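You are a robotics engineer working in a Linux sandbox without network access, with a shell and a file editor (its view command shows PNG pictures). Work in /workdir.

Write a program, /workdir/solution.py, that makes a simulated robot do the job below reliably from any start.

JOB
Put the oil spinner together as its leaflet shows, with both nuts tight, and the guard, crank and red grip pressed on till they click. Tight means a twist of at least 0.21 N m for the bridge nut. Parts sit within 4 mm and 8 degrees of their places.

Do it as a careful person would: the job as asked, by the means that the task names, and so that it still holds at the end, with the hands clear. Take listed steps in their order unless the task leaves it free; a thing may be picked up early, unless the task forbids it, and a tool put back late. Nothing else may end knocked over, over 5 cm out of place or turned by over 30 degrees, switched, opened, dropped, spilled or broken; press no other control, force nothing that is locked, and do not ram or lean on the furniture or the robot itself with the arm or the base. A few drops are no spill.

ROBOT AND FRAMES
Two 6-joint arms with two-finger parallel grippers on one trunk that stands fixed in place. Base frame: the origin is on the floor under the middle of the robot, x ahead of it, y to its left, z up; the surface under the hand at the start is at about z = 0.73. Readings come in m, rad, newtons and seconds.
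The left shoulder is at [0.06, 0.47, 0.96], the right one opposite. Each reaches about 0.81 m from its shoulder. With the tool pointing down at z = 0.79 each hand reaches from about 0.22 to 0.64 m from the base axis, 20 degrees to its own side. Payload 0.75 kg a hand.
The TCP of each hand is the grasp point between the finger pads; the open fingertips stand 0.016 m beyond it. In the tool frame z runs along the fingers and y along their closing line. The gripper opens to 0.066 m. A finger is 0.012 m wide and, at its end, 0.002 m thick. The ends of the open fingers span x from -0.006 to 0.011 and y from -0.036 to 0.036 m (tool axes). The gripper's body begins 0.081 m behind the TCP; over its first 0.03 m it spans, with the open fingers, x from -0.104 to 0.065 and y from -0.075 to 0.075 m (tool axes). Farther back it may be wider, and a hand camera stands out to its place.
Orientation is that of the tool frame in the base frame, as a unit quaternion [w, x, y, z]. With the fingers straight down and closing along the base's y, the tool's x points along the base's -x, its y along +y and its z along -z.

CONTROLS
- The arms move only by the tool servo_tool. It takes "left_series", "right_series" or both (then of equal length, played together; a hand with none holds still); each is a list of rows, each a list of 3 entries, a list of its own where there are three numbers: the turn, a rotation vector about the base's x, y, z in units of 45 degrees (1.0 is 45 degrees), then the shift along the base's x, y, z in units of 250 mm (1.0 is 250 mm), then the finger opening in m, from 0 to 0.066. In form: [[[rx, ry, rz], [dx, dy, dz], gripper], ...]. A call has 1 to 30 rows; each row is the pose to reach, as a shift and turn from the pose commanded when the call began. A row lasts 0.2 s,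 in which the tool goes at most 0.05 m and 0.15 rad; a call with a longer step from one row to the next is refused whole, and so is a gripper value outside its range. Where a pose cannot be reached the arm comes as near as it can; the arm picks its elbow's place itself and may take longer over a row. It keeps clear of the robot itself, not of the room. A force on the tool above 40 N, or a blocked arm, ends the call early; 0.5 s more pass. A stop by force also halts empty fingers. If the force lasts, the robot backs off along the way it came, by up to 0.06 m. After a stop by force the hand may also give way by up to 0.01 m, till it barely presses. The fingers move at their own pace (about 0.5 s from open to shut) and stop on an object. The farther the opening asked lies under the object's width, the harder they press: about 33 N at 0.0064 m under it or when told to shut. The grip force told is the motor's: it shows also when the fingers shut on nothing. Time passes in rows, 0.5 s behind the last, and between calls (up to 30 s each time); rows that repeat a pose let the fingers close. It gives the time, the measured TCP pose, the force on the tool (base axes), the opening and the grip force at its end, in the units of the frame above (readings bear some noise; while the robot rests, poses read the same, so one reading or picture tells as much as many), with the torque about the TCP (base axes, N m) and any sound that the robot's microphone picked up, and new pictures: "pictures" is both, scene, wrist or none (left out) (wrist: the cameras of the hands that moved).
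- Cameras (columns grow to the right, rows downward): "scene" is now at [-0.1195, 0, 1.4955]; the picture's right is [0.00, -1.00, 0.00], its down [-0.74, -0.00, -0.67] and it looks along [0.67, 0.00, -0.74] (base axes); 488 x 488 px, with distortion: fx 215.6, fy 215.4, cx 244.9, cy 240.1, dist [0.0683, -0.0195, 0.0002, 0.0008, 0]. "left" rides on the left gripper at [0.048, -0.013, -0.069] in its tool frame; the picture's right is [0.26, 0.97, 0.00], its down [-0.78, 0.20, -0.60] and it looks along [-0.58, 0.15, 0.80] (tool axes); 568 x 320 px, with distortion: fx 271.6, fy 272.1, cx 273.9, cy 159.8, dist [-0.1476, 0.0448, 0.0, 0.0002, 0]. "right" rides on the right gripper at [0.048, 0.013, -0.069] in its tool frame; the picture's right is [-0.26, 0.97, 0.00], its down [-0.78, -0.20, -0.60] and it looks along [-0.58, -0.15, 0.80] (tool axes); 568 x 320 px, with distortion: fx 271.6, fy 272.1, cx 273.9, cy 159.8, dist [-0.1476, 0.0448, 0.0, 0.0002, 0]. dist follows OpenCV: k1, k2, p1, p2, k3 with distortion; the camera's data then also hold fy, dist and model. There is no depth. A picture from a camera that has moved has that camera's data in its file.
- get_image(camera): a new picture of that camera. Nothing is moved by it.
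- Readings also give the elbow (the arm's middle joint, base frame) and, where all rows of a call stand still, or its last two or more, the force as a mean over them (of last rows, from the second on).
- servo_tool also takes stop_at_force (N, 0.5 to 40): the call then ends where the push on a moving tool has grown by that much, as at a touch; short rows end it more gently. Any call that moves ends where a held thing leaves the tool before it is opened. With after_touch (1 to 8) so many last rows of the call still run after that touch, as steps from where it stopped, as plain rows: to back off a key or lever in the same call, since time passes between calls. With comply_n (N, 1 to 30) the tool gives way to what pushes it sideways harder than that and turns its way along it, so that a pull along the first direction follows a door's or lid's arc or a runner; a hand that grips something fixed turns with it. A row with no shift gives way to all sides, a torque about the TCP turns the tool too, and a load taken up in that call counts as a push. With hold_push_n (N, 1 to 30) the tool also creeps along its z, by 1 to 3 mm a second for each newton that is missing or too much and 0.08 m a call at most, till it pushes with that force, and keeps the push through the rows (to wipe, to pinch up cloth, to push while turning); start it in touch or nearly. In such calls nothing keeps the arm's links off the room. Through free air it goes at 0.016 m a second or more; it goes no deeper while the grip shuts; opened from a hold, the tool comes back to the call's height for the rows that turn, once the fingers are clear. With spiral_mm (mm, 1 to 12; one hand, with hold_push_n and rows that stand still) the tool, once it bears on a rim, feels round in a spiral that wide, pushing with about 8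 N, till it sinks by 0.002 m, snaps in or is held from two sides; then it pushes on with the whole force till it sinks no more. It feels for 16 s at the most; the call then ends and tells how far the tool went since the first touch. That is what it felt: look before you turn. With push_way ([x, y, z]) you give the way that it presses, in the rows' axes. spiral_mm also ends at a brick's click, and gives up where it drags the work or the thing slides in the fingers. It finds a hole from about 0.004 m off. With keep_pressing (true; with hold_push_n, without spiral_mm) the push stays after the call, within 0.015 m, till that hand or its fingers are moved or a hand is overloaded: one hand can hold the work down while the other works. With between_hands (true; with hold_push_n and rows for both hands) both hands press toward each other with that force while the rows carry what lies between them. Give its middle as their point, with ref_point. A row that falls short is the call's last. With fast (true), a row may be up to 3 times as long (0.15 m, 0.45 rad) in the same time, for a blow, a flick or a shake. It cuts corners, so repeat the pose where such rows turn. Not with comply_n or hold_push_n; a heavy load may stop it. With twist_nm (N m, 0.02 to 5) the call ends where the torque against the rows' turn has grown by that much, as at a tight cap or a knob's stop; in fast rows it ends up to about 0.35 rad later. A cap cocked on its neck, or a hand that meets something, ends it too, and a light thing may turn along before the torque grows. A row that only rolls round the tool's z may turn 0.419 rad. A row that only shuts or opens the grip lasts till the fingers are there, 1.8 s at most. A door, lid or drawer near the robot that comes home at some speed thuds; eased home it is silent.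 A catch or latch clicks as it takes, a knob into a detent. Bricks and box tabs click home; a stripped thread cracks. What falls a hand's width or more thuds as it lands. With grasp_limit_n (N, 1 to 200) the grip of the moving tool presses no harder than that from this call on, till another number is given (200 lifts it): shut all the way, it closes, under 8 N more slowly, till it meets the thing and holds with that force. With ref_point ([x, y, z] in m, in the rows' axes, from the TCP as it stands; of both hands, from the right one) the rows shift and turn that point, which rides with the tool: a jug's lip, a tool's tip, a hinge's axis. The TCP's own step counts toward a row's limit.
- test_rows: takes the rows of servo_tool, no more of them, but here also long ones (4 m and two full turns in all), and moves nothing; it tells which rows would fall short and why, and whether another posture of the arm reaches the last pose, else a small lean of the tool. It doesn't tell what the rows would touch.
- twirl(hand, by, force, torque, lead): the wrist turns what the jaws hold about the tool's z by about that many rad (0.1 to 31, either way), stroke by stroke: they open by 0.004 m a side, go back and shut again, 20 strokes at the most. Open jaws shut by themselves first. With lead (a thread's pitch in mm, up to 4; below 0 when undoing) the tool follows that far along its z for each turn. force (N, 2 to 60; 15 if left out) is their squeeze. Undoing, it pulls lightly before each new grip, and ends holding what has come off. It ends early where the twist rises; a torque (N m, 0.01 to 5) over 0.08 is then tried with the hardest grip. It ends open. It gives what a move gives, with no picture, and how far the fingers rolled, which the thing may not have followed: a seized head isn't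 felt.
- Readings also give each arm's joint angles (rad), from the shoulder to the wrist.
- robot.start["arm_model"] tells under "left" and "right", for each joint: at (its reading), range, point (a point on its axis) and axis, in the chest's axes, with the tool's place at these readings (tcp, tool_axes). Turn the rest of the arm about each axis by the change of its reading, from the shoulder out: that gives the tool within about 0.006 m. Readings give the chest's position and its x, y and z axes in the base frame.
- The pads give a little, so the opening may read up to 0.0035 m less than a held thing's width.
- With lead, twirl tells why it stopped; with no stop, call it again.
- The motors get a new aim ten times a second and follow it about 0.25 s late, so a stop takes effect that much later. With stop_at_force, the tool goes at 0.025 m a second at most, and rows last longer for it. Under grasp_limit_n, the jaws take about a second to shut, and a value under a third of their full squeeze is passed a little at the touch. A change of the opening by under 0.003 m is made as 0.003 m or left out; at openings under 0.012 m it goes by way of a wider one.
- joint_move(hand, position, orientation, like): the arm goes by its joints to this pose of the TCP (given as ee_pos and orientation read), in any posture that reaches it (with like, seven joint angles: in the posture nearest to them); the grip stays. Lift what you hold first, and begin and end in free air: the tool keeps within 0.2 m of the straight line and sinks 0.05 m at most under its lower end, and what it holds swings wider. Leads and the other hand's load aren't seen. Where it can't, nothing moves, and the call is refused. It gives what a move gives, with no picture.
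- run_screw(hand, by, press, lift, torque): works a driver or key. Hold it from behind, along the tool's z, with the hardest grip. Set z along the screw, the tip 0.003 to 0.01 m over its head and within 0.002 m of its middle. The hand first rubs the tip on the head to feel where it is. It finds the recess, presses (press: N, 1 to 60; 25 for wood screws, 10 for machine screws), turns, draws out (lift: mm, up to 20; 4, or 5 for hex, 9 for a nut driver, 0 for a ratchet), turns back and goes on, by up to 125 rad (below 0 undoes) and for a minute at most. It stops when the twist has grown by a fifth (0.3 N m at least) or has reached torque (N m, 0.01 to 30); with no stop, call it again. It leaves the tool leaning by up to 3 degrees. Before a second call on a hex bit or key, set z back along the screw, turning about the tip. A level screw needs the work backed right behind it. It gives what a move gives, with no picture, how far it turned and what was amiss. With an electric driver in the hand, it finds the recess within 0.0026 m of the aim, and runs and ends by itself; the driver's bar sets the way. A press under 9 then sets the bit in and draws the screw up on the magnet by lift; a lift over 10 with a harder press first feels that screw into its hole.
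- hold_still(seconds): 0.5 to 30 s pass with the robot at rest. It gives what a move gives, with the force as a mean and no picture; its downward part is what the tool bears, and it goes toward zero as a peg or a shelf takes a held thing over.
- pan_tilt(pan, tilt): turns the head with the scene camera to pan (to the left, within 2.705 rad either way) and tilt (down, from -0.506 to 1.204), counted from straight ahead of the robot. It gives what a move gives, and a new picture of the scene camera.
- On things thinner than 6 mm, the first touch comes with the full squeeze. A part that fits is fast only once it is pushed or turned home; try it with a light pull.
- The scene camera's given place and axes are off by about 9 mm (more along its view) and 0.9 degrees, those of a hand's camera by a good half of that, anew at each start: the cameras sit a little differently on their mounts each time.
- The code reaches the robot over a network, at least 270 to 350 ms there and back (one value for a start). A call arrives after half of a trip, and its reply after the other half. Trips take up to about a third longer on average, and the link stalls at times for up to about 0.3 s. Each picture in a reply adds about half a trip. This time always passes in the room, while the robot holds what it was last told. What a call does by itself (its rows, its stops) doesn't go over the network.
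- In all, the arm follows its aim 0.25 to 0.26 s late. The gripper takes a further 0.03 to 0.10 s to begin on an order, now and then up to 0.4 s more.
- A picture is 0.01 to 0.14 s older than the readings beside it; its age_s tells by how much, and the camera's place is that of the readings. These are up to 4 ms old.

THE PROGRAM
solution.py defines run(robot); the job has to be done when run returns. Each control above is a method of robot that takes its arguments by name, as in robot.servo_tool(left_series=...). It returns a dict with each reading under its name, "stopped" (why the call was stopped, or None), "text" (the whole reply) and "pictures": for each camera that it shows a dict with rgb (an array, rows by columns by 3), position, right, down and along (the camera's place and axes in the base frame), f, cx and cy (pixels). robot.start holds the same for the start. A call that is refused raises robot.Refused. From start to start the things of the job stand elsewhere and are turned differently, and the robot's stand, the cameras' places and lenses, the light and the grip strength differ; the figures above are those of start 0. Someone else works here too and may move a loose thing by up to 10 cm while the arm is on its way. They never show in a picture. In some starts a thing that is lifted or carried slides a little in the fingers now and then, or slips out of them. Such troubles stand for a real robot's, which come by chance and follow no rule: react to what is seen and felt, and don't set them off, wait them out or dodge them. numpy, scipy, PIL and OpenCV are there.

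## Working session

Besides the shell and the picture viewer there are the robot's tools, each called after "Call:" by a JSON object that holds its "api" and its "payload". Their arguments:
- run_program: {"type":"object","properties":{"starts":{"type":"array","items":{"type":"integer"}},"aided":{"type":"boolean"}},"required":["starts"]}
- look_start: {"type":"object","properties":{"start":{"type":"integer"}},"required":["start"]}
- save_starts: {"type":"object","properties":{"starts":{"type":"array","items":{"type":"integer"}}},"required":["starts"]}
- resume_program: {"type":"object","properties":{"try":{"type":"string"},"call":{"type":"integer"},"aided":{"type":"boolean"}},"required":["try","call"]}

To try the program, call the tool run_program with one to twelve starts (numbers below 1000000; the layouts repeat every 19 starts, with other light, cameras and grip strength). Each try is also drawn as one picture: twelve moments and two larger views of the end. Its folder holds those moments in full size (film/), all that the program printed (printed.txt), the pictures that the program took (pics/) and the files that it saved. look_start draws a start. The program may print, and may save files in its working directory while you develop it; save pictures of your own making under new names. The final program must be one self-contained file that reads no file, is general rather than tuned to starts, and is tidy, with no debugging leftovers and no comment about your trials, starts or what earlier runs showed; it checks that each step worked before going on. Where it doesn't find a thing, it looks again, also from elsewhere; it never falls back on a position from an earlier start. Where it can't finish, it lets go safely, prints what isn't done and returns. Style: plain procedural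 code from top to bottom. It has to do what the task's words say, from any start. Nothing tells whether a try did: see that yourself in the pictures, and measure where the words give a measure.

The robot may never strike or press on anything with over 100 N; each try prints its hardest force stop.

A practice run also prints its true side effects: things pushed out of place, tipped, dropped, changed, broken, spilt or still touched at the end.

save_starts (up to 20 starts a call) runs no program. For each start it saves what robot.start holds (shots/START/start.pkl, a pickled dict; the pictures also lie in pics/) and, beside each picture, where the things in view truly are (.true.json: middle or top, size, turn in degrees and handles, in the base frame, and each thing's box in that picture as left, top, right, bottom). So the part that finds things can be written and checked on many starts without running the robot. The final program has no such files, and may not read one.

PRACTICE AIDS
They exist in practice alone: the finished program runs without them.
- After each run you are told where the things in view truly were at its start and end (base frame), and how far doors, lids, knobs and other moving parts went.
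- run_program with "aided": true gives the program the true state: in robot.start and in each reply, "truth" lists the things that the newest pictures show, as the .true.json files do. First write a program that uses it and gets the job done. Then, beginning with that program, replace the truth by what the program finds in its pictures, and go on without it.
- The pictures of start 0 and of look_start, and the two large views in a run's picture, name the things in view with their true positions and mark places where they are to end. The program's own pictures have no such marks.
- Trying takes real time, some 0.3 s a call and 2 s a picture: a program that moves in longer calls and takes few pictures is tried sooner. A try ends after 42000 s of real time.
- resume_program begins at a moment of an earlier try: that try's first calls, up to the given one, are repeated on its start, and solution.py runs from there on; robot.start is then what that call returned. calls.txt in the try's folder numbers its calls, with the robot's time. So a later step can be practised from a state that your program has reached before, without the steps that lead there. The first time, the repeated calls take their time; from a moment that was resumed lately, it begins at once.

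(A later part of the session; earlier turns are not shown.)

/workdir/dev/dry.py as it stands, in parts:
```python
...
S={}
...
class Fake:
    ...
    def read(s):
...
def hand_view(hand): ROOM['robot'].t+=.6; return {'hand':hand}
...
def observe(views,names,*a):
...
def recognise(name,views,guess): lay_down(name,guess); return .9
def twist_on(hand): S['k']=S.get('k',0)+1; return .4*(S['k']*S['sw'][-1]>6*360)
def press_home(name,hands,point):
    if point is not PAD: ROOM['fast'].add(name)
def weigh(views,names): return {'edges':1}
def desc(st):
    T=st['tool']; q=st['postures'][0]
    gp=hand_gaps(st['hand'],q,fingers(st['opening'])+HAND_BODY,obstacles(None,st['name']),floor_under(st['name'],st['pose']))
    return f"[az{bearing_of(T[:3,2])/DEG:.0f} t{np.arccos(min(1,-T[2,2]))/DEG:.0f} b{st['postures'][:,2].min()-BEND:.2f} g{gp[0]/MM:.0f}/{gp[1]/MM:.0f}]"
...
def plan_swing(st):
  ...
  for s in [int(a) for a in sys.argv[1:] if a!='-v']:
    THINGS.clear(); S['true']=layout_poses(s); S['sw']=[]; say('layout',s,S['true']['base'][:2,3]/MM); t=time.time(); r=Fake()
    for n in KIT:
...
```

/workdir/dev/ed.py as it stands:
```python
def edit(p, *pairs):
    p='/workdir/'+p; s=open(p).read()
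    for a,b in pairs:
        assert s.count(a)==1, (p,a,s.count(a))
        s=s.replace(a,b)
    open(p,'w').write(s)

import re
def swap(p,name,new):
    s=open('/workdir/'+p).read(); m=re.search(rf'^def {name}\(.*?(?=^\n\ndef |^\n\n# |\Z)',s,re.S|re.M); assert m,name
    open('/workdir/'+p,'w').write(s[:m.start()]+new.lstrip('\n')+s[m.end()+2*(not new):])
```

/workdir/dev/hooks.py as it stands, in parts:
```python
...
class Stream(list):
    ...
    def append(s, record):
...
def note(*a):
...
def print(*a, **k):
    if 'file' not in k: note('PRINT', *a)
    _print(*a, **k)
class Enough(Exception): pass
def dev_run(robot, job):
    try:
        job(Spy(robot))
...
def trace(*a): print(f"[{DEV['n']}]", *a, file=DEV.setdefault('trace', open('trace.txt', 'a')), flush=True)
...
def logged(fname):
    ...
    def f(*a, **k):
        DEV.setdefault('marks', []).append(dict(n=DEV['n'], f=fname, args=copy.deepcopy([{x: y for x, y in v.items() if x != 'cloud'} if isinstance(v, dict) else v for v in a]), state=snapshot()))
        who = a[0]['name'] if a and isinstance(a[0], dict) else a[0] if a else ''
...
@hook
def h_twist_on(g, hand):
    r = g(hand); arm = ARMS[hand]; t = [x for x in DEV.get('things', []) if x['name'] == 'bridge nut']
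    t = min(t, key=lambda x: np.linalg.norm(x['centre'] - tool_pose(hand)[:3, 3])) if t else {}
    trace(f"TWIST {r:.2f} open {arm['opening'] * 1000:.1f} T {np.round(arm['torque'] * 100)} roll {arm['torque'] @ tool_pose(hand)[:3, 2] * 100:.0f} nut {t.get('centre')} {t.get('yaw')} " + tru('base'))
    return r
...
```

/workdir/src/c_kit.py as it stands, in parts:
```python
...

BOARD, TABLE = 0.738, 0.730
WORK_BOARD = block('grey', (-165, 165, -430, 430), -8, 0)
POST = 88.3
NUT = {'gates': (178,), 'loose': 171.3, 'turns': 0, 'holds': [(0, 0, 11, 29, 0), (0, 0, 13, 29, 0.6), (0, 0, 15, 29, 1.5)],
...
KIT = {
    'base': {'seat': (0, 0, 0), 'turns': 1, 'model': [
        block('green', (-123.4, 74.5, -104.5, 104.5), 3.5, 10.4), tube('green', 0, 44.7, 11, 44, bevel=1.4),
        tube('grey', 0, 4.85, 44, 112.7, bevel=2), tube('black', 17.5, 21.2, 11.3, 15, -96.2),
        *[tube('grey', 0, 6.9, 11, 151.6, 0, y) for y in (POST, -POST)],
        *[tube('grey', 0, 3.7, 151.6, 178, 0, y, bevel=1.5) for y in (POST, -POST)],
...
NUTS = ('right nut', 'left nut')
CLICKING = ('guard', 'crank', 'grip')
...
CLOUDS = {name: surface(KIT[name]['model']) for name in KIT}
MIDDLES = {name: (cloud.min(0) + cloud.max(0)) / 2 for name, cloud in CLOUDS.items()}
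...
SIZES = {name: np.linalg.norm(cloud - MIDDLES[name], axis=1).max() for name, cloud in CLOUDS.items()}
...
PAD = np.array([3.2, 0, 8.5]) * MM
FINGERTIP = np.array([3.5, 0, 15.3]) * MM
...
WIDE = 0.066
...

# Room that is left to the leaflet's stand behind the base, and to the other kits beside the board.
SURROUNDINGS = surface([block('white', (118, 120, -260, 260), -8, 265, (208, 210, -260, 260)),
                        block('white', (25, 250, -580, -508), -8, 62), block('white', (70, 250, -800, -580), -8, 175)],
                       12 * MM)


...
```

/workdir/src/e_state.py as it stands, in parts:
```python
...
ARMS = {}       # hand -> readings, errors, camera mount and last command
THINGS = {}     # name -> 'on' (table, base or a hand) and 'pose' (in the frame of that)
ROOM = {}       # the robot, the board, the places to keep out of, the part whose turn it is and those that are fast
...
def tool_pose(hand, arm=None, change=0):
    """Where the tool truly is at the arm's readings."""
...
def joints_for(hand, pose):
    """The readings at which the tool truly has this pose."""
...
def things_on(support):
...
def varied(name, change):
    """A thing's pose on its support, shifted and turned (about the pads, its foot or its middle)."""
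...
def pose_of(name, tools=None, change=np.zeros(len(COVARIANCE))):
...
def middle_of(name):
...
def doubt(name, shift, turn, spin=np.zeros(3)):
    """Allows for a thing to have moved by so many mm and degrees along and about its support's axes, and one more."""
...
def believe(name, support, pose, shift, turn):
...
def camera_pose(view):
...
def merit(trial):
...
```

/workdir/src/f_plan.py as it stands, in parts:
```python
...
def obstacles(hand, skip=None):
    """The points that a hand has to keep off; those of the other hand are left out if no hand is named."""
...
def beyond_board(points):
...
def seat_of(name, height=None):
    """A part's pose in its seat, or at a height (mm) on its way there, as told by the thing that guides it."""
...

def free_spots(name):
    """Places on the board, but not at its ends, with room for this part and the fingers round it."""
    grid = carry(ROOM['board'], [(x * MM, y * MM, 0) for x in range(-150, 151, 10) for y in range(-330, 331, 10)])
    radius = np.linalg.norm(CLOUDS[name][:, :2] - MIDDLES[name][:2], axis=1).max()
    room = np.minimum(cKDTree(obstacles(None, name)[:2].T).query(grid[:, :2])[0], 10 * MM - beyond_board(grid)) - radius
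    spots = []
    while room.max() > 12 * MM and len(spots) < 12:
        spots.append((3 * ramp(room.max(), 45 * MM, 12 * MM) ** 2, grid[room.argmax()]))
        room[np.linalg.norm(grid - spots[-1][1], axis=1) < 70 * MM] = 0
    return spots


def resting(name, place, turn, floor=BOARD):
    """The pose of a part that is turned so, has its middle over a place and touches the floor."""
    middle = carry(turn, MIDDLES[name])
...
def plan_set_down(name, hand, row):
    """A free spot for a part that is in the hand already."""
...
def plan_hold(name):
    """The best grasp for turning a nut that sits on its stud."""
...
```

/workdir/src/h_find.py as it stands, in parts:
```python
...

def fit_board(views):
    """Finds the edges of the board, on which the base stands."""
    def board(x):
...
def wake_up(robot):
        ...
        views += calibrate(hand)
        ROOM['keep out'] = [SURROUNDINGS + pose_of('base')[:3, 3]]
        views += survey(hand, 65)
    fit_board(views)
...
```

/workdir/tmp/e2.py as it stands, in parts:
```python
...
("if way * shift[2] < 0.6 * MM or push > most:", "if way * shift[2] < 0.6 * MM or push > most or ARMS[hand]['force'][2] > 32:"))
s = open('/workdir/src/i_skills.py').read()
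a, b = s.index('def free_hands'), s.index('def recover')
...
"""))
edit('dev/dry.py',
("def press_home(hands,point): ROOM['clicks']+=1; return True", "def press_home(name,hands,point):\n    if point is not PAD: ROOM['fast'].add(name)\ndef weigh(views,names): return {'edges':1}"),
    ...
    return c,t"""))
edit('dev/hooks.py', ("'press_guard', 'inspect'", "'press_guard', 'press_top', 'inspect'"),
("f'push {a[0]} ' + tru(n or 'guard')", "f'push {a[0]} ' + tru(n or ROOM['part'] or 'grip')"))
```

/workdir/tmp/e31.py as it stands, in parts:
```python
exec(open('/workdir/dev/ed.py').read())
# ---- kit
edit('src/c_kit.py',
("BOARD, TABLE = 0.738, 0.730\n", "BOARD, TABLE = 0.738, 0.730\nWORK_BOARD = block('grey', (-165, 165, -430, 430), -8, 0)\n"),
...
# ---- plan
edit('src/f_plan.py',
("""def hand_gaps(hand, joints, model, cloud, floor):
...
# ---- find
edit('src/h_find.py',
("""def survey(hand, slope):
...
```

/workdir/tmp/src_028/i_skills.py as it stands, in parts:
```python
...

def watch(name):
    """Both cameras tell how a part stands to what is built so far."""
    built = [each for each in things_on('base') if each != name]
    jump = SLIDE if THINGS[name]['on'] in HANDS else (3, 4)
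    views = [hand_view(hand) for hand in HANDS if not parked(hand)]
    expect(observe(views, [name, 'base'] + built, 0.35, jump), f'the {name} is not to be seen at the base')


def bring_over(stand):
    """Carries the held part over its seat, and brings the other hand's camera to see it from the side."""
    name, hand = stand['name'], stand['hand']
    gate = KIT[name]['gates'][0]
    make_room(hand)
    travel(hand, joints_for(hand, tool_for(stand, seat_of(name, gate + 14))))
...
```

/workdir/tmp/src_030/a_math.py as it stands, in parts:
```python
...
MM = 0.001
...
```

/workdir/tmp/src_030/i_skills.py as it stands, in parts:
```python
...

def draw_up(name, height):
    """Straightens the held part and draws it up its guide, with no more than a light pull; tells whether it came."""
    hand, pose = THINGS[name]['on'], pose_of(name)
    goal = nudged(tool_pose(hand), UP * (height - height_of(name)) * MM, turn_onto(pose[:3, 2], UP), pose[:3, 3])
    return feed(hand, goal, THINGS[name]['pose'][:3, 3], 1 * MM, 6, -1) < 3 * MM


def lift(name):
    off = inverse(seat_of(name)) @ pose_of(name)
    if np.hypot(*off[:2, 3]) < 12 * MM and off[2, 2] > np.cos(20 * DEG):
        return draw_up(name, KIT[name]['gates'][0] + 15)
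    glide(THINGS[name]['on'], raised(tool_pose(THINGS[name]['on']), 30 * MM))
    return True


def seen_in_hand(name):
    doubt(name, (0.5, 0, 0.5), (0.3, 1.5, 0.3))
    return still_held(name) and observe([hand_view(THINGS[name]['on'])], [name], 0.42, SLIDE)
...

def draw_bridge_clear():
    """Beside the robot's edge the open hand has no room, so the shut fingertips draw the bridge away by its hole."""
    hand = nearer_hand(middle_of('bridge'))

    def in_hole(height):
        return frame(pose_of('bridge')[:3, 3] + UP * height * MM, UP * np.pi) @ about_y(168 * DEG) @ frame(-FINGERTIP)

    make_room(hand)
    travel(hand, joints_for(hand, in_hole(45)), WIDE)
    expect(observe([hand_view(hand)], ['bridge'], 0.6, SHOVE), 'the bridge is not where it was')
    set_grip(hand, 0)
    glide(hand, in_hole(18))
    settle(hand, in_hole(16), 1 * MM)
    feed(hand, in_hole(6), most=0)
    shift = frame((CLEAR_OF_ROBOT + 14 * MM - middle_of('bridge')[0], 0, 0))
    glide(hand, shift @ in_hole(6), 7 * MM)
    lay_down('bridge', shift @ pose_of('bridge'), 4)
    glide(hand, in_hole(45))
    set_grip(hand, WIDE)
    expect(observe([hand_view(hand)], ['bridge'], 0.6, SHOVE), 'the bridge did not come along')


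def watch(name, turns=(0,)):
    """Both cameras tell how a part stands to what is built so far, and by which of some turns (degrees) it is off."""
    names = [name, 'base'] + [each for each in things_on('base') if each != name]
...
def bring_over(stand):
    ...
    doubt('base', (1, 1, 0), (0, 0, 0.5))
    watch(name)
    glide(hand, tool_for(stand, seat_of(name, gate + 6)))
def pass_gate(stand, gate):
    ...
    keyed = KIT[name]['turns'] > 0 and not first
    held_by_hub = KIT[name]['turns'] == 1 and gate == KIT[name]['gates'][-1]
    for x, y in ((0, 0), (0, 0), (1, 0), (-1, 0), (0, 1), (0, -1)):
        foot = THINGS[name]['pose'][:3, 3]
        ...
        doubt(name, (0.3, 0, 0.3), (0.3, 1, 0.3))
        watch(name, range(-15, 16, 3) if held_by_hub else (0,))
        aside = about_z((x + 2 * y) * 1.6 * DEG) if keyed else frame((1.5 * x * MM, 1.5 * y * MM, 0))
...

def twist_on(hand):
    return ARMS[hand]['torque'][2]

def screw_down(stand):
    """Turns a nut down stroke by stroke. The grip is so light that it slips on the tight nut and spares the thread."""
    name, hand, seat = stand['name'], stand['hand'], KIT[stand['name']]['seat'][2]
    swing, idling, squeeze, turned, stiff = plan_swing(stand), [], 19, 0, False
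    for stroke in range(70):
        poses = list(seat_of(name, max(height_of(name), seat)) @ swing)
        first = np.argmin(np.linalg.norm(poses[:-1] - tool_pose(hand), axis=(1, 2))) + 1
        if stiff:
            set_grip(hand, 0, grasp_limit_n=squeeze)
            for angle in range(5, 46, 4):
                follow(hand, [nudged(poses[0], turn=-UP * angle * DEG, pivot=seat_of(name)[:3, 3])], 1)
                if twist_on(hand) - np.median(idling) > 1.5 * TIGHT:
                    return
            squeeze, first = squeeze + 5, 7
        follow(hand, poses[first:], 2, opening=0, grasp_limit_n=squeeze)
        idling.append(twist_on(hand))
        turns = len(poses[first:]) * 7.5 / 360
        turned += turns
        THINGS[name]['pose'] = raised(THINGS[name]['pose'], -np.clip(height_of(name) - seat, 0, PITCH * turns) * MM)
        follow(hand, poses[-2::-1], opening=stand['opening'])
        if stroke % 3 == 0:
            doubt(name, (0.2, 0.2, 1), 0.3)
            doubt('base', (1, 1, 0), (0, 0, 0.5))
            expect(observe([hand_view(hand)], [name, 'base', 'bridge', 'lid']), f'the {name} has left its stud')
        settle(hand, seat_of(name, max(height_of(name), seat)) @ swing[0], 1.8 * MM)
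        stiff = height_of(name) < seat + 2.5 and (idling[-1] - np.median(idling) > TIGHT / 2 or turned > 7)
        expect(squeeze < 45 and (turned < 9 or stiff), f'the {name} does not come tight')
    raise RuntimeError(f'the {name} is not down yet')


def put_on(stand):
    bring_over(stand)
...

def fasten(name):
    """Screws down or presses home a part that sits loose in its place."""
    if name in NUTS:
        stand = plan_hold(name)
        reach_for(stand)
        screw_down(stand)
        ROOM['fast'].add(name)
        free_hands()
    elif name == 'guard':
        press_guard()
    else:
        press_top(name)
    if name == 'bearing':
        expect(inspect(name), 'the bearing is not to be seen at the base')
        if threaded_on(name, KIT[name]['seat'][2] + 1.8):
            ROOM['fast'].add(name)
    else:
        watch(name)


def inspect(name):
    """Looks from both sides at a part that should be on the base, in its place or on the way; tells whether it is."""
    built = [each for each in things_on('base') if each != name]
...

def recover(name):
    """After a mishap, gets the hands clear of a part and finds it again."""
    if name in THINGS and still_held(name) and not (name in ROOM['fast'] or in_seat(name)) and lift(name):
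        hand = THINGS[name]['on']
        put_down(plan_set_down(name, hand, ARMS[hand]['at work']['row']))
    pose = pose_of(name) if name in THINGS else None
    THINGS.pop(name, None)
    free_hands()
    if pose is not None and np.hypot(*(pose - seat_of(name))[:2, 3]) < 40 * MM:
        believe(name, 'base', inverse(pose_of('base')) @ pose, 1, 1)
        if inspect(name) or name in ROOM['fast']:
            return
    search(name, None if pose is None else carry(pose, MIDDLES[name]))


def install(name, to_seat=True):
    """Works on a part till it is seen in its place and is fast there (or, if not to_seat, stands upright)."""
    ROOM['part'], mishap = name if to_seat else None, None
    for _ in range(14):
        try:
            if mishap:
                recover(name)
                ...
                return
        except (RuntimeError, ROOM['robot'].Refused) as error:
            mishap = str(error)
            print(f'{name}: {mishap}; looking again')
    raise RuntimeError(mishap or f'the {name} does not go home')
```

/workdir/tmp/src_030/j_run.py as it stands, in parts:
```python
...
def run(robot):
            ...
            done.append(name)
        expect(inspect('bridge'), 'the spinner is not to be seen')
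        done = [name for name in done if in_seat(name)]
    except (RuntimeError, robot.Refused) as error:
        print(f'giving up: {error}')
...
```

View /workdir/tmp/v.png

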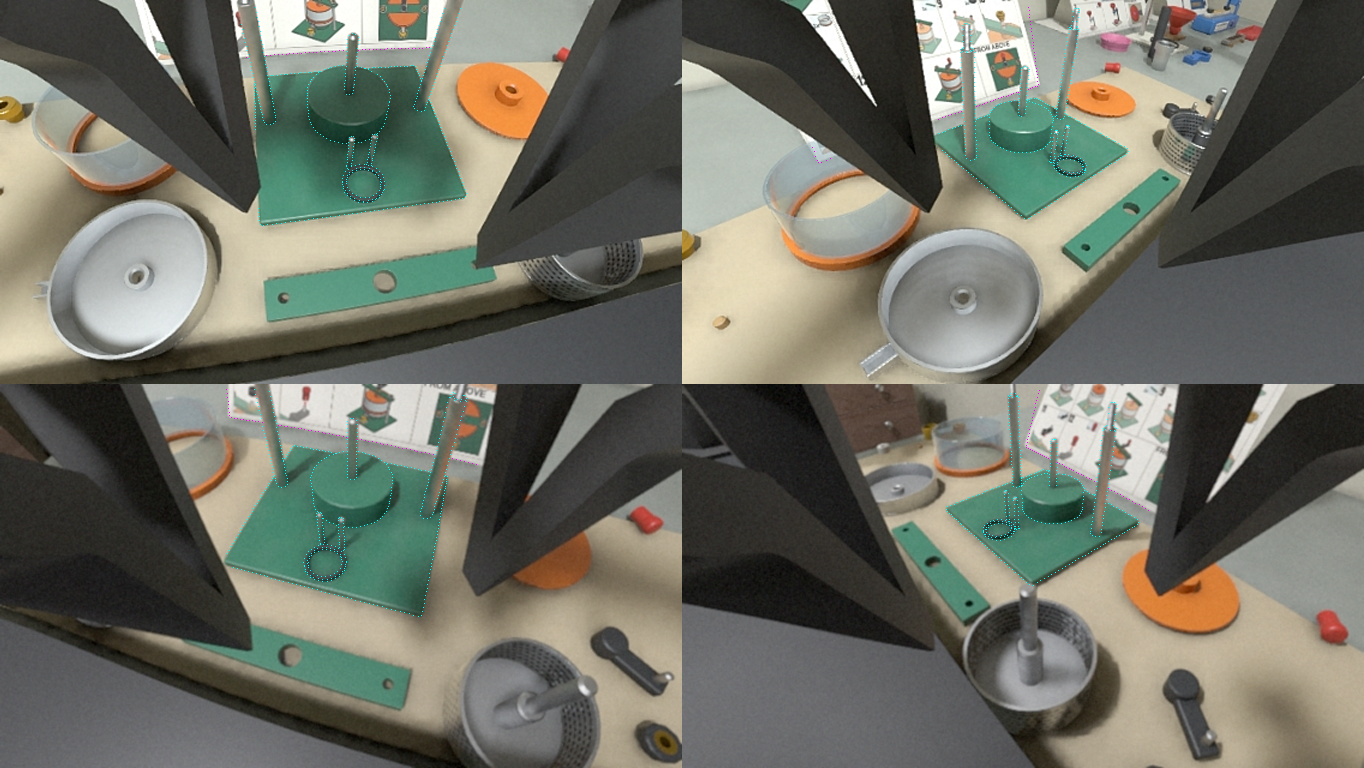

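```bash
cd /workdir && cat > tmp/e32.py <<'E'
exec(open('/workdir/dev/ed.py').read())
edit('src/c_kit.py',
("BOARD, TABLE = 0.738, 0.730\nWORK_BOARD = block('grey', (-165, 165, -430, 430), -8, 0)\n","BOARD, TABLE = 0.738, 0.730\n"),
("""# Room that is left to the leaflet's stand behind the base, and to the other kits beside the board.
SURROUNDINGS = surface([block('white', (118, 120, -260, 260), -8, 265, (208, 210, -260, 260)),
                        block('white', (25, 250, -580, -508), -8, 62), block('white', (70, 250, -800, -580), -8, 175)],
                       12 * MM)
""", """# The board under the base, the leaflet behind it, and the room that is left to the other kits beside the board.
WORK_BOARD = block('grey', (-165, 165, -430, 430), -8, 0)
LEAFLET = block('white', (0, 2, -210, 210), -7, 257, (86, 88, -210, 210))
LEAFLET_CLOUD = surface([block('white', (-5, 192, -214, 214), -8, 262, (81, 95, -214, 214))], 12 * MM)
OTHER_KITS = surface([block('white', (25, 250, -580, -508), -8, 62), block('white', (70, 250, -800, -580), -8, 175)],
                     12 * MM)
"""))
swap('src/h_find.py','fit_board','''
def place_near_base(solid, views, guesses):
    """The pose of the board or the leaflet, fitted from the best of some guesses (mm from the spindle)."""
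    eyes, fits = np.array([inverse(camera_pose(view)) for view in views]), []
    for guess in guesses:
        def pose(x):
            return pose_of('base') @ frame(np.r_[guess + x[:2] * (8, 14), 0] * MM, UP * x[2] * 3 * DEG)
        x, _, marks = fit([(view, [solid], 1) for view in views], lambda x: eyes @ pose(x), 3)
        fits.append((marks[:, 1].sum() / (marks[:, 0].sum() + 6), pose(x)))
    return max(fits, key=lambda each: each[0])[1]


def keep_out(leaflet_poses):
    ROOM['keep out'] = [OTHER_KITS + pose_of('base')[:3, 3]] + [carry(pose, LEAFLET_CLOUD) for pose in leaflet_poses]
''')
edit('src/h_find.py',
("""        ROOM['keep out'] = [SURROUNDINGS + pose_of('base')[:3, 3]]
""", """        keep_out([pose_of('base') @ frame((125 * MM, y * MM, 0)) for y in (-70, 70)])
"""),
("""    fit_board(views)
""", """    ROOM['board'] = place_near_base(WORK_BOARD, views, [(-75, 0)])
    keep_out([place_near_base(LEAFLET, views, [(133, y) for y in range(-90, 91, 30)])])
"""))

# ---- skills
swap('src/i_skills.py','draw_up','''
def draw_up(name, height):
    """Straightens the held part and draws it up its guide, with no more than a light pull; tells whether it came."""
    hand = THINGS[name]['on']
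    for _ in range(3):
        pose, foot = pose_of(name), THINGS[name]['pose'][:3, 3]
        turn = turn_onto(pose[:3, 2], UP)
        upright = nudged(tool_pose(hand), turn=turn, pivot=pose[:3, 3])
        goal = raised(upright, (height - height_of(name)) * MM)
        steer(hand, raised(upright, np.linalg.norm(turn) * SIZES[name] + 1 * MM), -2, foot, False)
        if feed(hand, goal, foot, 1 * MM, 6, -1) < 3 * MM:
            return True
        doubt(name, (1, 0, 1), (1, 2, 1))
        if not seen_in_hand(name):
            break
    return False
''')
swap('src/i_skills.py','draw_bridge_clear','''
def draw_bridge_clear():
    """Beside the robot's edge the open hand has no room, so the shut fingertips draw the bridge away by its hole."""
    hand = nearer_hand(middle_of('bridge'))

    def in_hole(height):
        return frame(pose_of('bridge')[:3, 3] + UP * height * MM, UP * np.pi) @ about_y(168 * DEG) @ frame(-FINGERTIP)

    make_room(hand)
    travel(hand, joints_for(hand, in_hole(45)), WIDE)
    expect(observe([hand_view(hand)], ['bridge'], 0.6, SHOVE), 'the bridge is not where it was')
    ARMS[hand]['at work'] = {'opening': 0}
    set_grip(hand, 0)
    glide(hand, in_hole(18))
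    settle(hand, in_hole(16), 1 * MM)
    feed(hand, in_hole(5.5), most=0)
    # The fingertips rise on the way, or they would pin the bridge to the board.
    steer(hand, frame((CLEAR_OF_ROBOT + 18 * MM - middle_of('bridge')[0], 0, 0)) @ in_hole(8.5), free=False)
    went = carry(tool_pose(hand), FINGERTIP) - middle_of('bridge')
    lay_down('bridge', frame(went * (1, 1, 0)) @ pose_of('bridge'), 4)
    free_hands()
    set_grip(hand, WIDE)
    expect(observe([hand_view(hand)], ['bridge'], 0.6, SHOVE), 'the bridge did not come along')
''')
swap('src/i_skills.py','watch','''
def watch(name):
    """Both cameras tell how a part stands to what is built so far."""
    names = [name, 'base'] + [each for each in things_on('base') if each != name]
    jump = SLIDE if THINGS[name]['on'] in HANDS else (3, 4)
    views = [hand_view(hand) for hand in HANDS if not parked(hand)]
    for guide in KIT[name].get('guides', ()):
        doubt(guide, (0.2, 0.2, 0), (0.3, 0.3, 1.5))
    expect(observe(views, names, 0.42, jump), f'the {name} is not to be seen at the base')
    if KIT[name]['turns'] == 1:
        observe_turn(views, name, 25)
        observe(views, names, 0.42)
''')
edit('src/i_skills.py',
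("""    held_by_hub = KIT[name]['turns'] == 1 and gate == KIT[name]['gates'][-1]
""",""),
("watch(name, range(-15, 16, 3) if held_by_hub else (0,))","watch(name)"))
swap('src/i_skills.py','twist_on','''
def swing_to(stand, swing, last, push=0, **options):
    """Takes the fingers round a nut to one pose of their swing, and returns the twist on the hand there."""
    name, hand = stand['name'], stand['hand']
    poses = seat_of(name, max(height_of(name), KIT[name]['seat'][2])) @ swing
    first = np.argmin(np.linalg.norm(poses - tool_pose(hand), axis=(1, 2)))
    way = np.linspace(last, first, max(abs(last - first), 1), endpoint=False).round().astype(int)[::-1]
    follow(hand, list(poses[way]), push, **options)
    return ARMS[hand]['torque'][2]
''')
swap('src/i_skills.py','screw_down','''
def screw_down(stand):
    """Turns a nut down in long strokes and then in short ones, feeling the twist step by step once it grows.

    The grip is so light that it slips on the tight nut and spares the thread.
    """
    name, hand, seat = stand['name'], stand['hand'], KIT[stand['name']]['seat'][2]
    swing, squeeze, turned, twist = plan_swing(stand), 20, 0, 0
    short = range(len(swing))[max(len(swing) // 2 - 4, 0):][:9]
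    swing_to(stand, swing, short[0])
    idling = np.mean([swing_to(stand, swing, k) for k in short[2:]])
    for count in range(70):
        stiff = twist > TIGHT / 2
        stroke = short if stiff or height_of(name) < seat + 2.2 else range(len(swing))
        swing_to(stand, swing, stroke[0], opening=stand['opening'])
        if count % 3 == 0 or stiff:
            doubt(name, (0.2, 0.2, 1), 0.3)
            doubt('base', (1, 1, 0), (0, 0, 0.5))
            expect(observe([hand_view(hand)], [name, 'base', 'bridge', 'lid']), f'the {name} has left its stud')
        settle(hand, seat_of(name, max(height_of(name), seat)) @ swing[stroke[0]], 1.5 * MM)
        twist = 0
        for k in stroke[1:] if stiff else stroke[-1:]:
            twist = max(twist, swing_to(stand, swing, k, 2, opening=0, grasp_limit_n=squeeze) - idling)
            if stiff and twist > 1.5 * TIGHT:
                return
        turns = (len(stroke) - 1) * 7.5 / 360
        turned, squeeze = turned + turns, min(squeeze + 5 * (stiff and twist > 0.8 * TIGHT), 40)
        THINGS[name]['pose'] = raised(THINGS[name]['pose'], -np.clip(height_of(name) - seat, 0, PITCH * turns) * MM)
        expect(turned < 9, f'the {name} does not come tight')
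    raise RuntimeError(f'the {name} is not down yet')
''')
swap('src/i_skills.py','fasten','''
def fasten(name):
    """Screws down or presses home a part that sits loose in its place. One that does not click has to be seen home."""
    if name in NUTS:
        stand = plan_hold(name)
        reach_for(stand)
        screw_down(stand)
        free_hands()
    elif name == 'guard':
        press_guard()
    else:
        press_top(name)
    if name in CLICKING:
        watch(name)
    else:
        expect(inspect(name, view_base(name)), f'the {name} is not to be seen at the base')
        expect(threaded_on(name, KIT[name]['seat'][2] + 1.8), f'the {name} is not home')
        ROOM['fast'].add(name)
''')
swap('src/i_skills.py','inspect','''
def view_base(name):
    """Pictures of a part's place from both sides, after learning from them where the base stands now."""
    built = ['base'] + [each for each in things_on('base') if each != name]
    views = [look_at(hand, carry(seat_of(name), MIDDLES[name]), 0.2 + SIZES[name], 40) for hand in HANDS]
    doubt('base', (2, 2, 0), (0, 0, 1))
    expect(observe(views, built, 0.55, SHOVE) or observe(views, built, 0.45, 3 * np.array(SHOVE)),
           'the base is not where it was')
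    return views


def inspect(name, views):
    """Tells whether the pictures show a part on the base, in its place or on the way there."""
    best = (-np.inf, None)
    heights = np.linspace(KIT[name]['seat'][2], KIT[name]['gates'][-1] - 4, 4)
    for pose in [pose_of(name)] + [seat_of(name, height) for height in heights]:
        believe(name, 'base', inverse(pose_of('base')) @ pose, 3, 4)
        trial = weigh(views, [name])
        if merit(trial) > best[0]:
            best = (merit(trial), varied(name, trial['change']))
    believe(name, 'base', best[1], 1, 1.5)
    if KIT[name]['turns'] == 1:
        observe_turn(views, name, 180)
    return observe(views, [name, 'base'] + [each for each in things_on('base') if each != name], 0.58)
''')
swap('src/i_skills.py','recover','''
def recover(name):
    """After a mishap, gets the hands clear of a part and finds it again."""
    if name in THINGS and still_held(name) and not (name in ROOM['fast'] or in_seat(name)) and lift(name):
        hand = THINGS[name]['on']
        put_down(plan_set_down(name, hand, ARMS[hand]['at work']['row']))
    if name in THINGS:
        ROOM['last seen'] = pose_of(name)
        del THINGS[name]
    free_hands()
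    on_base = inverse(pose_of('base')) @ ROOM['last seen']
    views = view_base(name)
    if np.hypot(*(on_base[:2, 3] / MM - KIT[name]['seat'][:2])) < 40:
        believe(name, 'base', on_base, 1, 1)
        if inspect(name, views) or name in ROOM['fast']:
            return
    search(name, carry(ROOM['last seen'], MIDDLES[name]))
''')
edit('src/i_skills.py',
("""    ROOM['part'], mishap = name if to_seat else None, None
""","""    ROOM['part'], mishap = name if to_seat else None, None
    for arm in ARMS.values():
        arm['troubles'] = []
"""),
("""            print(f'{name}: {mishap}; looking again')
""","""            print(f'{name}: {mishap}; looking again')
            for arm in ARMS.values():
                arm['troubles'].append(arm['goal'])
"""),
("        except (RuntimeError, ROOM['robot'].Refused) as error:\n","        except Exception as error:\n"))
edit('src/j_run.py',
("except (RuntimeError, ROOM['robot'].Refused) as error","except Exception as error"),
("except (RuntimeError, robot.Refused) as error","except Exception as error"),
("expect(inspect('bridge'),","expect(inspect('bridge', view_base('bridge')),"))
# ---- dev
edit('dev/hooks.py',
("""def h_twist_on(g, hand):
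    r = g(hand); arm""","""def h_swing_to(g, stand, swing, last, push=0, **k):
    hand = stand['hand']; r = g(stand, swing, last, push, **k); arm"""),
("""trace(f"TWIST {r:.2f} open""","""trace(f"{'TWIST' if push else 'IDLE'} {r:.2f} k{last}/{len(swing)} h{height_of(stand['name']):.1f} miss {short(miss(hand, pose_of(stand['name']), PAD * 0)[0] * 1000 + tool_pose(hand)[:3, :3] @ PAD * 1000)} open"""),
("""copy.deepcopy([{x: y for x, y in v.items() if x != 'cloud'} if isinstance(v, dict) else v for v in a])""",
 """copy.deepcopy([{x: y for x, y in v.items() if x != 'cloud'} if isinstance(v, dict) else v for v in (a[:1] if fname == 'inspect' else a)])"""),
("""    if 'file' not in k: note('PRINT', *a)
""","""    if 'file' not in k:
        import sys
        note('PRINT', *a)
        if sys.exc_info()[0] not in (None, RuntimeError): note('BUG', traceback.format_exc())
"""))
edit('dev/dry.py',
("def twist_on(hand): S['k']=S.get('k',0)+1; return .4*(S['k']*S['sw'][-1]>6*360)\n",
"""_st=swing_to
def swing_to(st,sw,last,push=0,**k):
    _st(st,sw,last,push,**k); return .4*(push>0 and height_of(st['name'])<163.65)
def observe_turn(*a): pass
def place_near_base(solid,views,guesses):
    if solid is WORK_BOARD: return pose_of('base')@frame((-.075,0,0))
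    t=[t for t in json.load(open(f"/workdir/shots/{S['s']}/pics/000_scene.true.json"))['things'] if t['name']=='spinner leaflet'][0]
    return frame((t['centre'][0]-.0925,t['centre'][1],BOARD),UP*(t['yaw']+90)*DEG)
"""),
(",floor_under(st['name'],st['pose']))",")"),
("""def inspect(name):
    if name=='bearing'""","""def inspect(name,views):
    if name=='bearing'"""),
("THINGS.clear(); S['true']","THINGS.clear(); S['s']=s; S['true']"))
E
python tmp/e32.py && export OMP_NUM_THREADS=1 && (python dev/dry.py 12 0 2 4 6 8 10 14 16 18 > tmp/o1 2>&1 & python dev/dry.py 1 3 5 7 9 11 13 15 17 > tmp/o2 2>&1; wait); cat tmp/o1 tmp/o2 | grep -v "far view" | cut -c1-170
```

```text
layout 12 [583.  20.]
  PRINT giving up: list index out of range ['wake_up', 'place_near_base']
  PRINT not done: cup, pan, bush, basket, guard, lid, bridge, right nut, left nut, bearing, crank, grip 
  swings [] sim 95s calls 27 cpu 2s mem 86
layout 0 [433.  20.]
  PRINT the spinner is put together 
  swings ['x-14l65', 'x-14l65', 180.0, 180.0, 'bl0.2l15', 'br0.5l25', 'cl0.3l20', 'cr0.5l25', 'gl0.6l30', 'gr0.9l35'] sim 1622s calls 638 cpu 33s mem 260
layout 2 [583.  20.]
  PRINT giving up: list index out of range ['wake_up', 'place_near_base']
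  PRINT not done: cup, pan, bush, basket, guard, lid, bridge, right nut, left nut, bearing, crank, grip 
  swings [] sim 95s calls 27 cpu 2s mem 260
layout 4 [482. -30.]
  PRINT giving up: list index out of range ['wake_up', 'place_near_base']
  PRINT not done: cup, pan, bush, basket, guard, lid, bridge, right nut, left nut, bearing, crank, grip 
  swings [] sim 96s calls 27 cpu 2s mem 260
layout 6 [533.  70.]
  PRINT giving up: list index out of range ['wake_up', 'place_near_base']
  PRINT not done: cup, pan, bush, basket, guard, lid, bridge, right nut, left nut, bearing, crank, grip 
  swings [] sim 97s calls 27 cpu 2s mem 260
layout 8 [583.  20.]
  PRINT giving up: list index out of range ['wake_up', 'place_near_base']
  PRINT not done: cup, pan, bush, basket, guard, lid, bridge, right nut, left nut, bearing, crank, grip 
  swings [] sim 95s calls 27 cpu 2s mem 260
layout 10 [583.  20.]
  PRINT giving up: list index out of range ['wake_up', 'place_near_base']
  PRINT not done: cup, pan, bush, basket, guard, lid, bridge, right nut, left nut, bearing, crank, grip 
  swings [] sim 95s calls 27 cpu 2s mem 260
layout 14 [483.  70.]
  left nut 1s R h0,11 [az36 t0 b1.63 g4/30] [az60 t0 b1.51 g4/30] via1
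  PRINT the spinner is put together 
  swings ['x-23l65', 'x-14l65', 112.5, 180.0, 'bl0.2l15', 'br1.5l45', 'cl0.3l20', 'cr1.3l45', 'gl0.6l30', 'gr2.1l55'] sim 1647s calls 644 cpu 31s mem 270
layout 16 [483.  20.]
  PRINT the spinner is put together 
  swings ['x-14l65', 'x-14l65', 142.5, 180.0, 'bl0.4l25', 'br0.9l30', 'cl0.5l25', 'cr0.8l35', 'gl1.0l40', 'gr1.3l45'] sim 1632s calls 637 cpu 34s mem 270
layout 18 [582. -30.]
  PRINT giving up: list index out of range ['wake_up', 'place_near_base']
  PRINT not done: cup, pan, bush, basket, guard, lid, bridge, right nut, left nut, bearing, crank, grip 
  swings [] sim 94s calls 27 cpu 2s mem 270
layout 1 [483.  70.]
  left nut 1s R h0,11 [az-140 t5 b1.93 g4/30] [az-130 t5 b1.50 g4/30] via1
  PRINT the spinner is put together 
  swings ['x-23l65', 'x-14l65', 112.5, 180.0, 'bl0.3l15', 'br1.6l40', 'cl0.3l20', 'cr1.3l45', 'gl0.6l30', 'gr2.1l55'] sim 1651s calls 648 cpu 32s mem 260
layout 3 [433. 120.]
  left nut 0s R h0,11 [az-128 t5 b1.91 g4/30] [az-120 t5 b1.43 g4/22] via1
  PRINT the spinner is put together 
  swings ['x-23l65', 'x-14l65', 165.0, 180.0, 'bl0.1l10', 'br1.7l45', 'cl0.1l10', 'cr1.5l45', 'gl0.1l15', 'gr2.2l55'] sim 1672s calls 667 cpu 33s mem 266
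layout 5 [433. -30.]
  PRINT the spinner is put together 
  swings ['x-14l65', 'x-14l65', 180.0, 180.0, 'bl0.5l25', 'br0.3l15', 'cl0.6l30', 'cr0.3l20', 'gl1.0l40', 'gr0.6l30'] sim 1657s calls 657 cpu 38s mem 271
layout 7 [583. 120.]
  PRINT giving up: list index out of range ['wake_up', 'place_near_base']
  PRINT not done: cup, pan, bush, basket, guard, lid, bridge, right nut, left nut, bearing, crank, grip 
  swings [] sim 94s calls 27 cpu 2s mem 271
layout 9 [533.  70.]
  left nut 0s R h0,11 [az33 t0 b1.54 g4/29] [az40 t0 b1.50 g4/30] via1
  left nut 0s R h0,11 [az137 t0 b1.50 g4/30] [az40 t0 b1.50 g4/30] via1
  left nut 0s R h0,11 [az132 t0 b1.50 g4/30] [az40 t0 b1.50 g4/30] via1
  left nut 0s R h0,11 [az132 t0 b1.50 g4/30] [az40 t0 b1.50 g4/30] via1
  left nut 0s R h0,11 [az132 t0 b1.50 g4/30] [az40 t0 b1.50 g4/30] via1
  left nut 0s R h0,11 [az132 t0 b1.50 g4/30] [az40 t0 b1.50 g4/30] via1
  left nut 0s R h0,11 [az132 t0 b1.50 g4/30] [az40 t0 b1.50 g4/30] via1
  left nut 0s R h0,11 [az132 t0 b1.50 g4/30] [az40 t0 b1.50 g4/30] via1
  left nut 0s R h0,11 [az132 t0 b1.50 g4/30] [az40 t0 b1.50 g4/30] via1
  left nut 0s R h0,11 [az132 t0 b1.50 g4/30] [az40 t0 b1.50 g4/30] via1
  left nut 0s R h0,11 [az132 t0 b1.50 g4/30] [az40 t0 b1.50 g4/30] via1
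  left nut 0s R h0,11 [az132 t0 b1.50 g4/30] [az40 t0 b1.50 g4/30] via1
  left nut 0s R h0,11 [az132 t0 b1.50 g4/30] [az40 t0 b1.50 g4/30] via1
  left nut 0s R h0,11 [az132 t0 b1.50 g4/30] [az40 t0 b1.50 g4/30] via1
  PRINT giving up: the left nut does not go home ['install']
  PRINT not done: left nut, bearing, crank, grip 
  swings ['x-23l65', 'x-14l65', 97.5] sim 1661s calls 717 cpu 34s mem 271
layout 11 [483.  70.]
  left nut 1s R h0,11 [az-144 t5 b1.97 g4/30] [az-120 t5 b1.32 g4/30] via1
  PRINT the spinner is put together 
  swings ['x-23l65', 'x-14l65', 112.5, 180.0, 'bl0.2l15', 'br1.5l45', 'cl0.3l20', 'cr1.3l45', 'gl0.6l30', 'gr2.1l55'] sim 1691s calls 667 cpu 37s mem 273
layout 13 [583.  20.]
  PRINT giving up: list index out of range ['wake_up', 'place_near_base']
  PRINT not done: cup, pan, bush, basket, guard, lid, bridge, right nut, left nut, bearing, crank, grip 
  swings [] sim 95s calls 27 cpu 2s mem 273
layout 15 [533. -30.]
  PRINT giving up: list index out of range ['wake_up', 'place_near_base']
  PRINT not done: cup, pan, bush, basket, guard, lid, bridge, right nut, left nut, bearing, crank, grip 
  swings [] sim 95s calls 27 cpu 2s mem 273
layout 17 [533.  70.]
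  PRINT giving up: list index out of range ['wake_up', 'place_near_base']
  PRINT not done: cup, pan, bush, basket, guard, lid, bridge, right nut, left nut, bearing, crank, grip 
  swings [] sim 97s calls 27 cpu 2s mem 273
```

```bash
cd /workdir && cat > tmp/e33.py <<'E'
exec(open('/workdir/dev/ed.py').read())
swap('src/f_plan.py','free_spots','''
def free_spots(name):
    """Costs and places on the board with room for a part and the fingers round it, those between the arms first."""
    grid = carry(ROOM['board'], [(x * MM, y * MM, 0) for x in range(-150, 151, 10) for y in range(-410, 411, 10)])
    radius = np.linalg.norm(CLOUDS[name][:, :2] - MIDDLES[name][:2], axis=1).max()
    room = np.minimum(cKDTree(obstacles(None, name)[:2].T).query(grid[:, :2])[0], 10 * MM - beyond_board(grid)) - radius
    tightness = np.where(room > 12 * MM, 3 * ramp(room, 55 * MM, 12 * MM) ** 3, np.inf)
    spots = []
    while tightness.min() < np.inf and len(spots) < 14:
        best = np.argmin(tightness + np.abs(grid[:, 1]))
        spots.append((tightness[best], grid[best]))
        tightness[np.linalg.norm(grid - grid[best], axis=1) < 75 * MM] = np.inf
    return spots
''')
edit('dev/dry.py',("if t['name']=='spinner leaflet'][0]\n","if t['name']=='spinner leaflet']\n    if not t: return pose_of('base')@frame((.125,0,0))\n    t=t[0]\n"))
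E
python tmp/e33.py && export OMP_NUM_THREADS=1 && (python dev/dry.py 12 2 4 6 8 10 18 0 > tmp/o1 2>&1 & python dev/dry.py 9 7 13 15 17 1 3 > tmp/o2 2>&1; wait); cat tmp/o1 tmp/o2 | grep -v "far view" | sed "s/swings.*sim/sim/" | cut -c1-170
```

```text
layout 12 [583.  20.]
  left nut 1s R h0,11 [az20 t0 b1.43 g4/24] [az50 t0 b1.02 g4/30] via1
  grip 0s L h0,26 [az-10 t55 b1.28 g18/27] [az-40 t55 b0.61 g14/28] seat
  PRINT the spinner is put together 
  sim 1666s calls 639 cpu 34s mem 289
layout 2 [583.  20.]
  PRINT giving up: the grip does not go home ['install']
  PRINT not done: cup, pan, bush, basket, guard, lid, bridge, right nut, left nut, bearing, crank, grip 
  sim 780s calls 346 cpu 63s mem 300
layout 4 [482. -30.]
  PRINT the spinner is put together 
  sim 1676s calls 646 cpu 42s mem 300
layout 6 [533.  70.]
  PRINT grip: no hand has room to take the grip; looking again ['plan_move', 'plan_move', 'expect']
  PRINT grip: no hand has room to take the grip; looking again ['plan_move', 'plan_move', 'expect']
  PRINT grip: no hand has room to take the grip; looking again ['plan_move', 'plan_move', 'expect']
  PRINT grip: no hand has room to take the grip; looking again ['plan_move', 'plan_move', 'expect']
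  PRINT grip: no hand has room to take the grip; looking again ['plan_move', 'plan_move', 'expect']
  PRINT grip: no hand has room to take the grip; looking again ['plan_move', 'plan_move', 'expect']
  PRINT grip: no hand has room to take the grip; looking again ['plan_move', 'plan_move', 'expect']
  PRINT giving up: the grip does not go home ['install']
  PRINT not done: cup, pan, bush, basket, guard, lid, bridge, right nut, left nut, bearing, crank, grip 
  sim 490s calls 108 cpu 44s mem 300
layout 8 [583.  20.]
  PRINT grip: no hand has room to take the grip; looking again ['plan_move', 'plan_move', 'expect']
  PRINT grip: no hand has room to take the grip; looking again ['plan_move', 'plan_move', 'expect']
  PRINT grip: no hand has room to take the grip; looking again ['plan_move', 'plan_move', 'expect']
  PRINT grip: no hand has room to take the grip; looking again ['plan_move', 'plan_move', 'expect']
  PRINT grip: no hand has room to take the grip; looking again ['plan_move', 'plan_move', 'expect']
  PRINT grip: no hand has room to take the grip; looking again ['plan_move', 'plan_move', 'expect']
  PRINT grip: no hand has room to take the grip; looking again ['plan_move', 'plan_move', 'expect']
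  PRINT giving up: the grip does not go home ['install']
  PRINT not done: cup, pan, bush, basket, guard, lid, bridge, right nut, left nut, bearing, crank, grip 
  sim 484s calls 108 cpu 44s mem 300
layout 10 [583.  20.]
  left nut 1s R h0,11 [az90 t10 b1.86 g3/30] [az50 t10 b0.89 g3/30] via1
  grip 0s L h0,26 [az-90 t55 b0.99 g18/19] [az-40 t55 b0.61 g14/28] seat
  PRINT the spinner is put together 
  sim 1712s calls 664 cpu 38s mem 300
layout 18 [582. -30.]
  bearing 12s L h0,11 [az-64 t40 b1.24 g2/19] [az-90 t40 b1.31 g8/30] via-0
  PRINT the spinner is put together 
  sim 1723s calls 661 cpu 53s mem 605
layout 0 [433.  20.]
  PRINT the spinner is put together 
  sim 1623s calls 639 cpu 35s mem 605
layout 9 [533.  70.]
  left nut 1s R h0,11 [az33 t5 b1.63 g4/27] [az60 t5 b0.97 g4/30] via1
  PRINT the spinner is put together 
  sim 1645s calls 648 cpu 32s mem 292
layout 7 [583. 120.]
  lid 0s R h0,21 [az37 t30 b0.73 g12/30] [az90 t30 b1.36 g12/30] via1
  left nut 0s R h0,11 [az33 t10 b1.62 g3/30] [az50 t10 b0.89 g3/30] via1
  crank 1s R h0,13 [az20 t0 b1.12 g6/30] [az120 t0 b0.93 g6/30] via1
  PRINT the spinner is put together 
  sim 1839s calls 729 cpu 36s mem 302
layout 13 [583.  20.]
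  PRINT giving up: the grip does not go home ['install']
  PRINT not done: cup, pan, bush, basket, guard, lid, bridge, right nut, left nut, bearing, crank, grip 
  sim 792s calls 346 cpu 61s mem 314
layout 15 [533. -30.]
  bearing 11s L h0,11 [az-131 t40 b1.25 g2/19] [az-150 t40 b1.10 g8/27] via-0
  PRINT the spinner is put together 
  sim 1693s calls 646 cpu 46s mem 607
layout 17 [533.  70.]
  left nut 1s R h0,11 [az21 t5 b1.49 g4/30] [az60 t5 b0.97 g4/30] via1
  PRINT the spinner is put together 
  sim 1663s calls 650 cpu 30s mem 607
layout 1 [483.  70.]
  left nut 1s R h0,11 [az40 t0 b2.00 g4/30] [az60 t0 b1.00 g4/30] via1
  PRINT the spinner is put together 
  sim 1649s calls 649 cpu 33s mem 607
layout 3 [433. 120.]
  left nut 0s R h0,11 [az-128 t5 b1.91 g4/30] [az-140 t5 b1.02 g4/15] via1
  PRINT the spinner is put together 
  sim 1676s calls 668 cpu 33s mem 607
```

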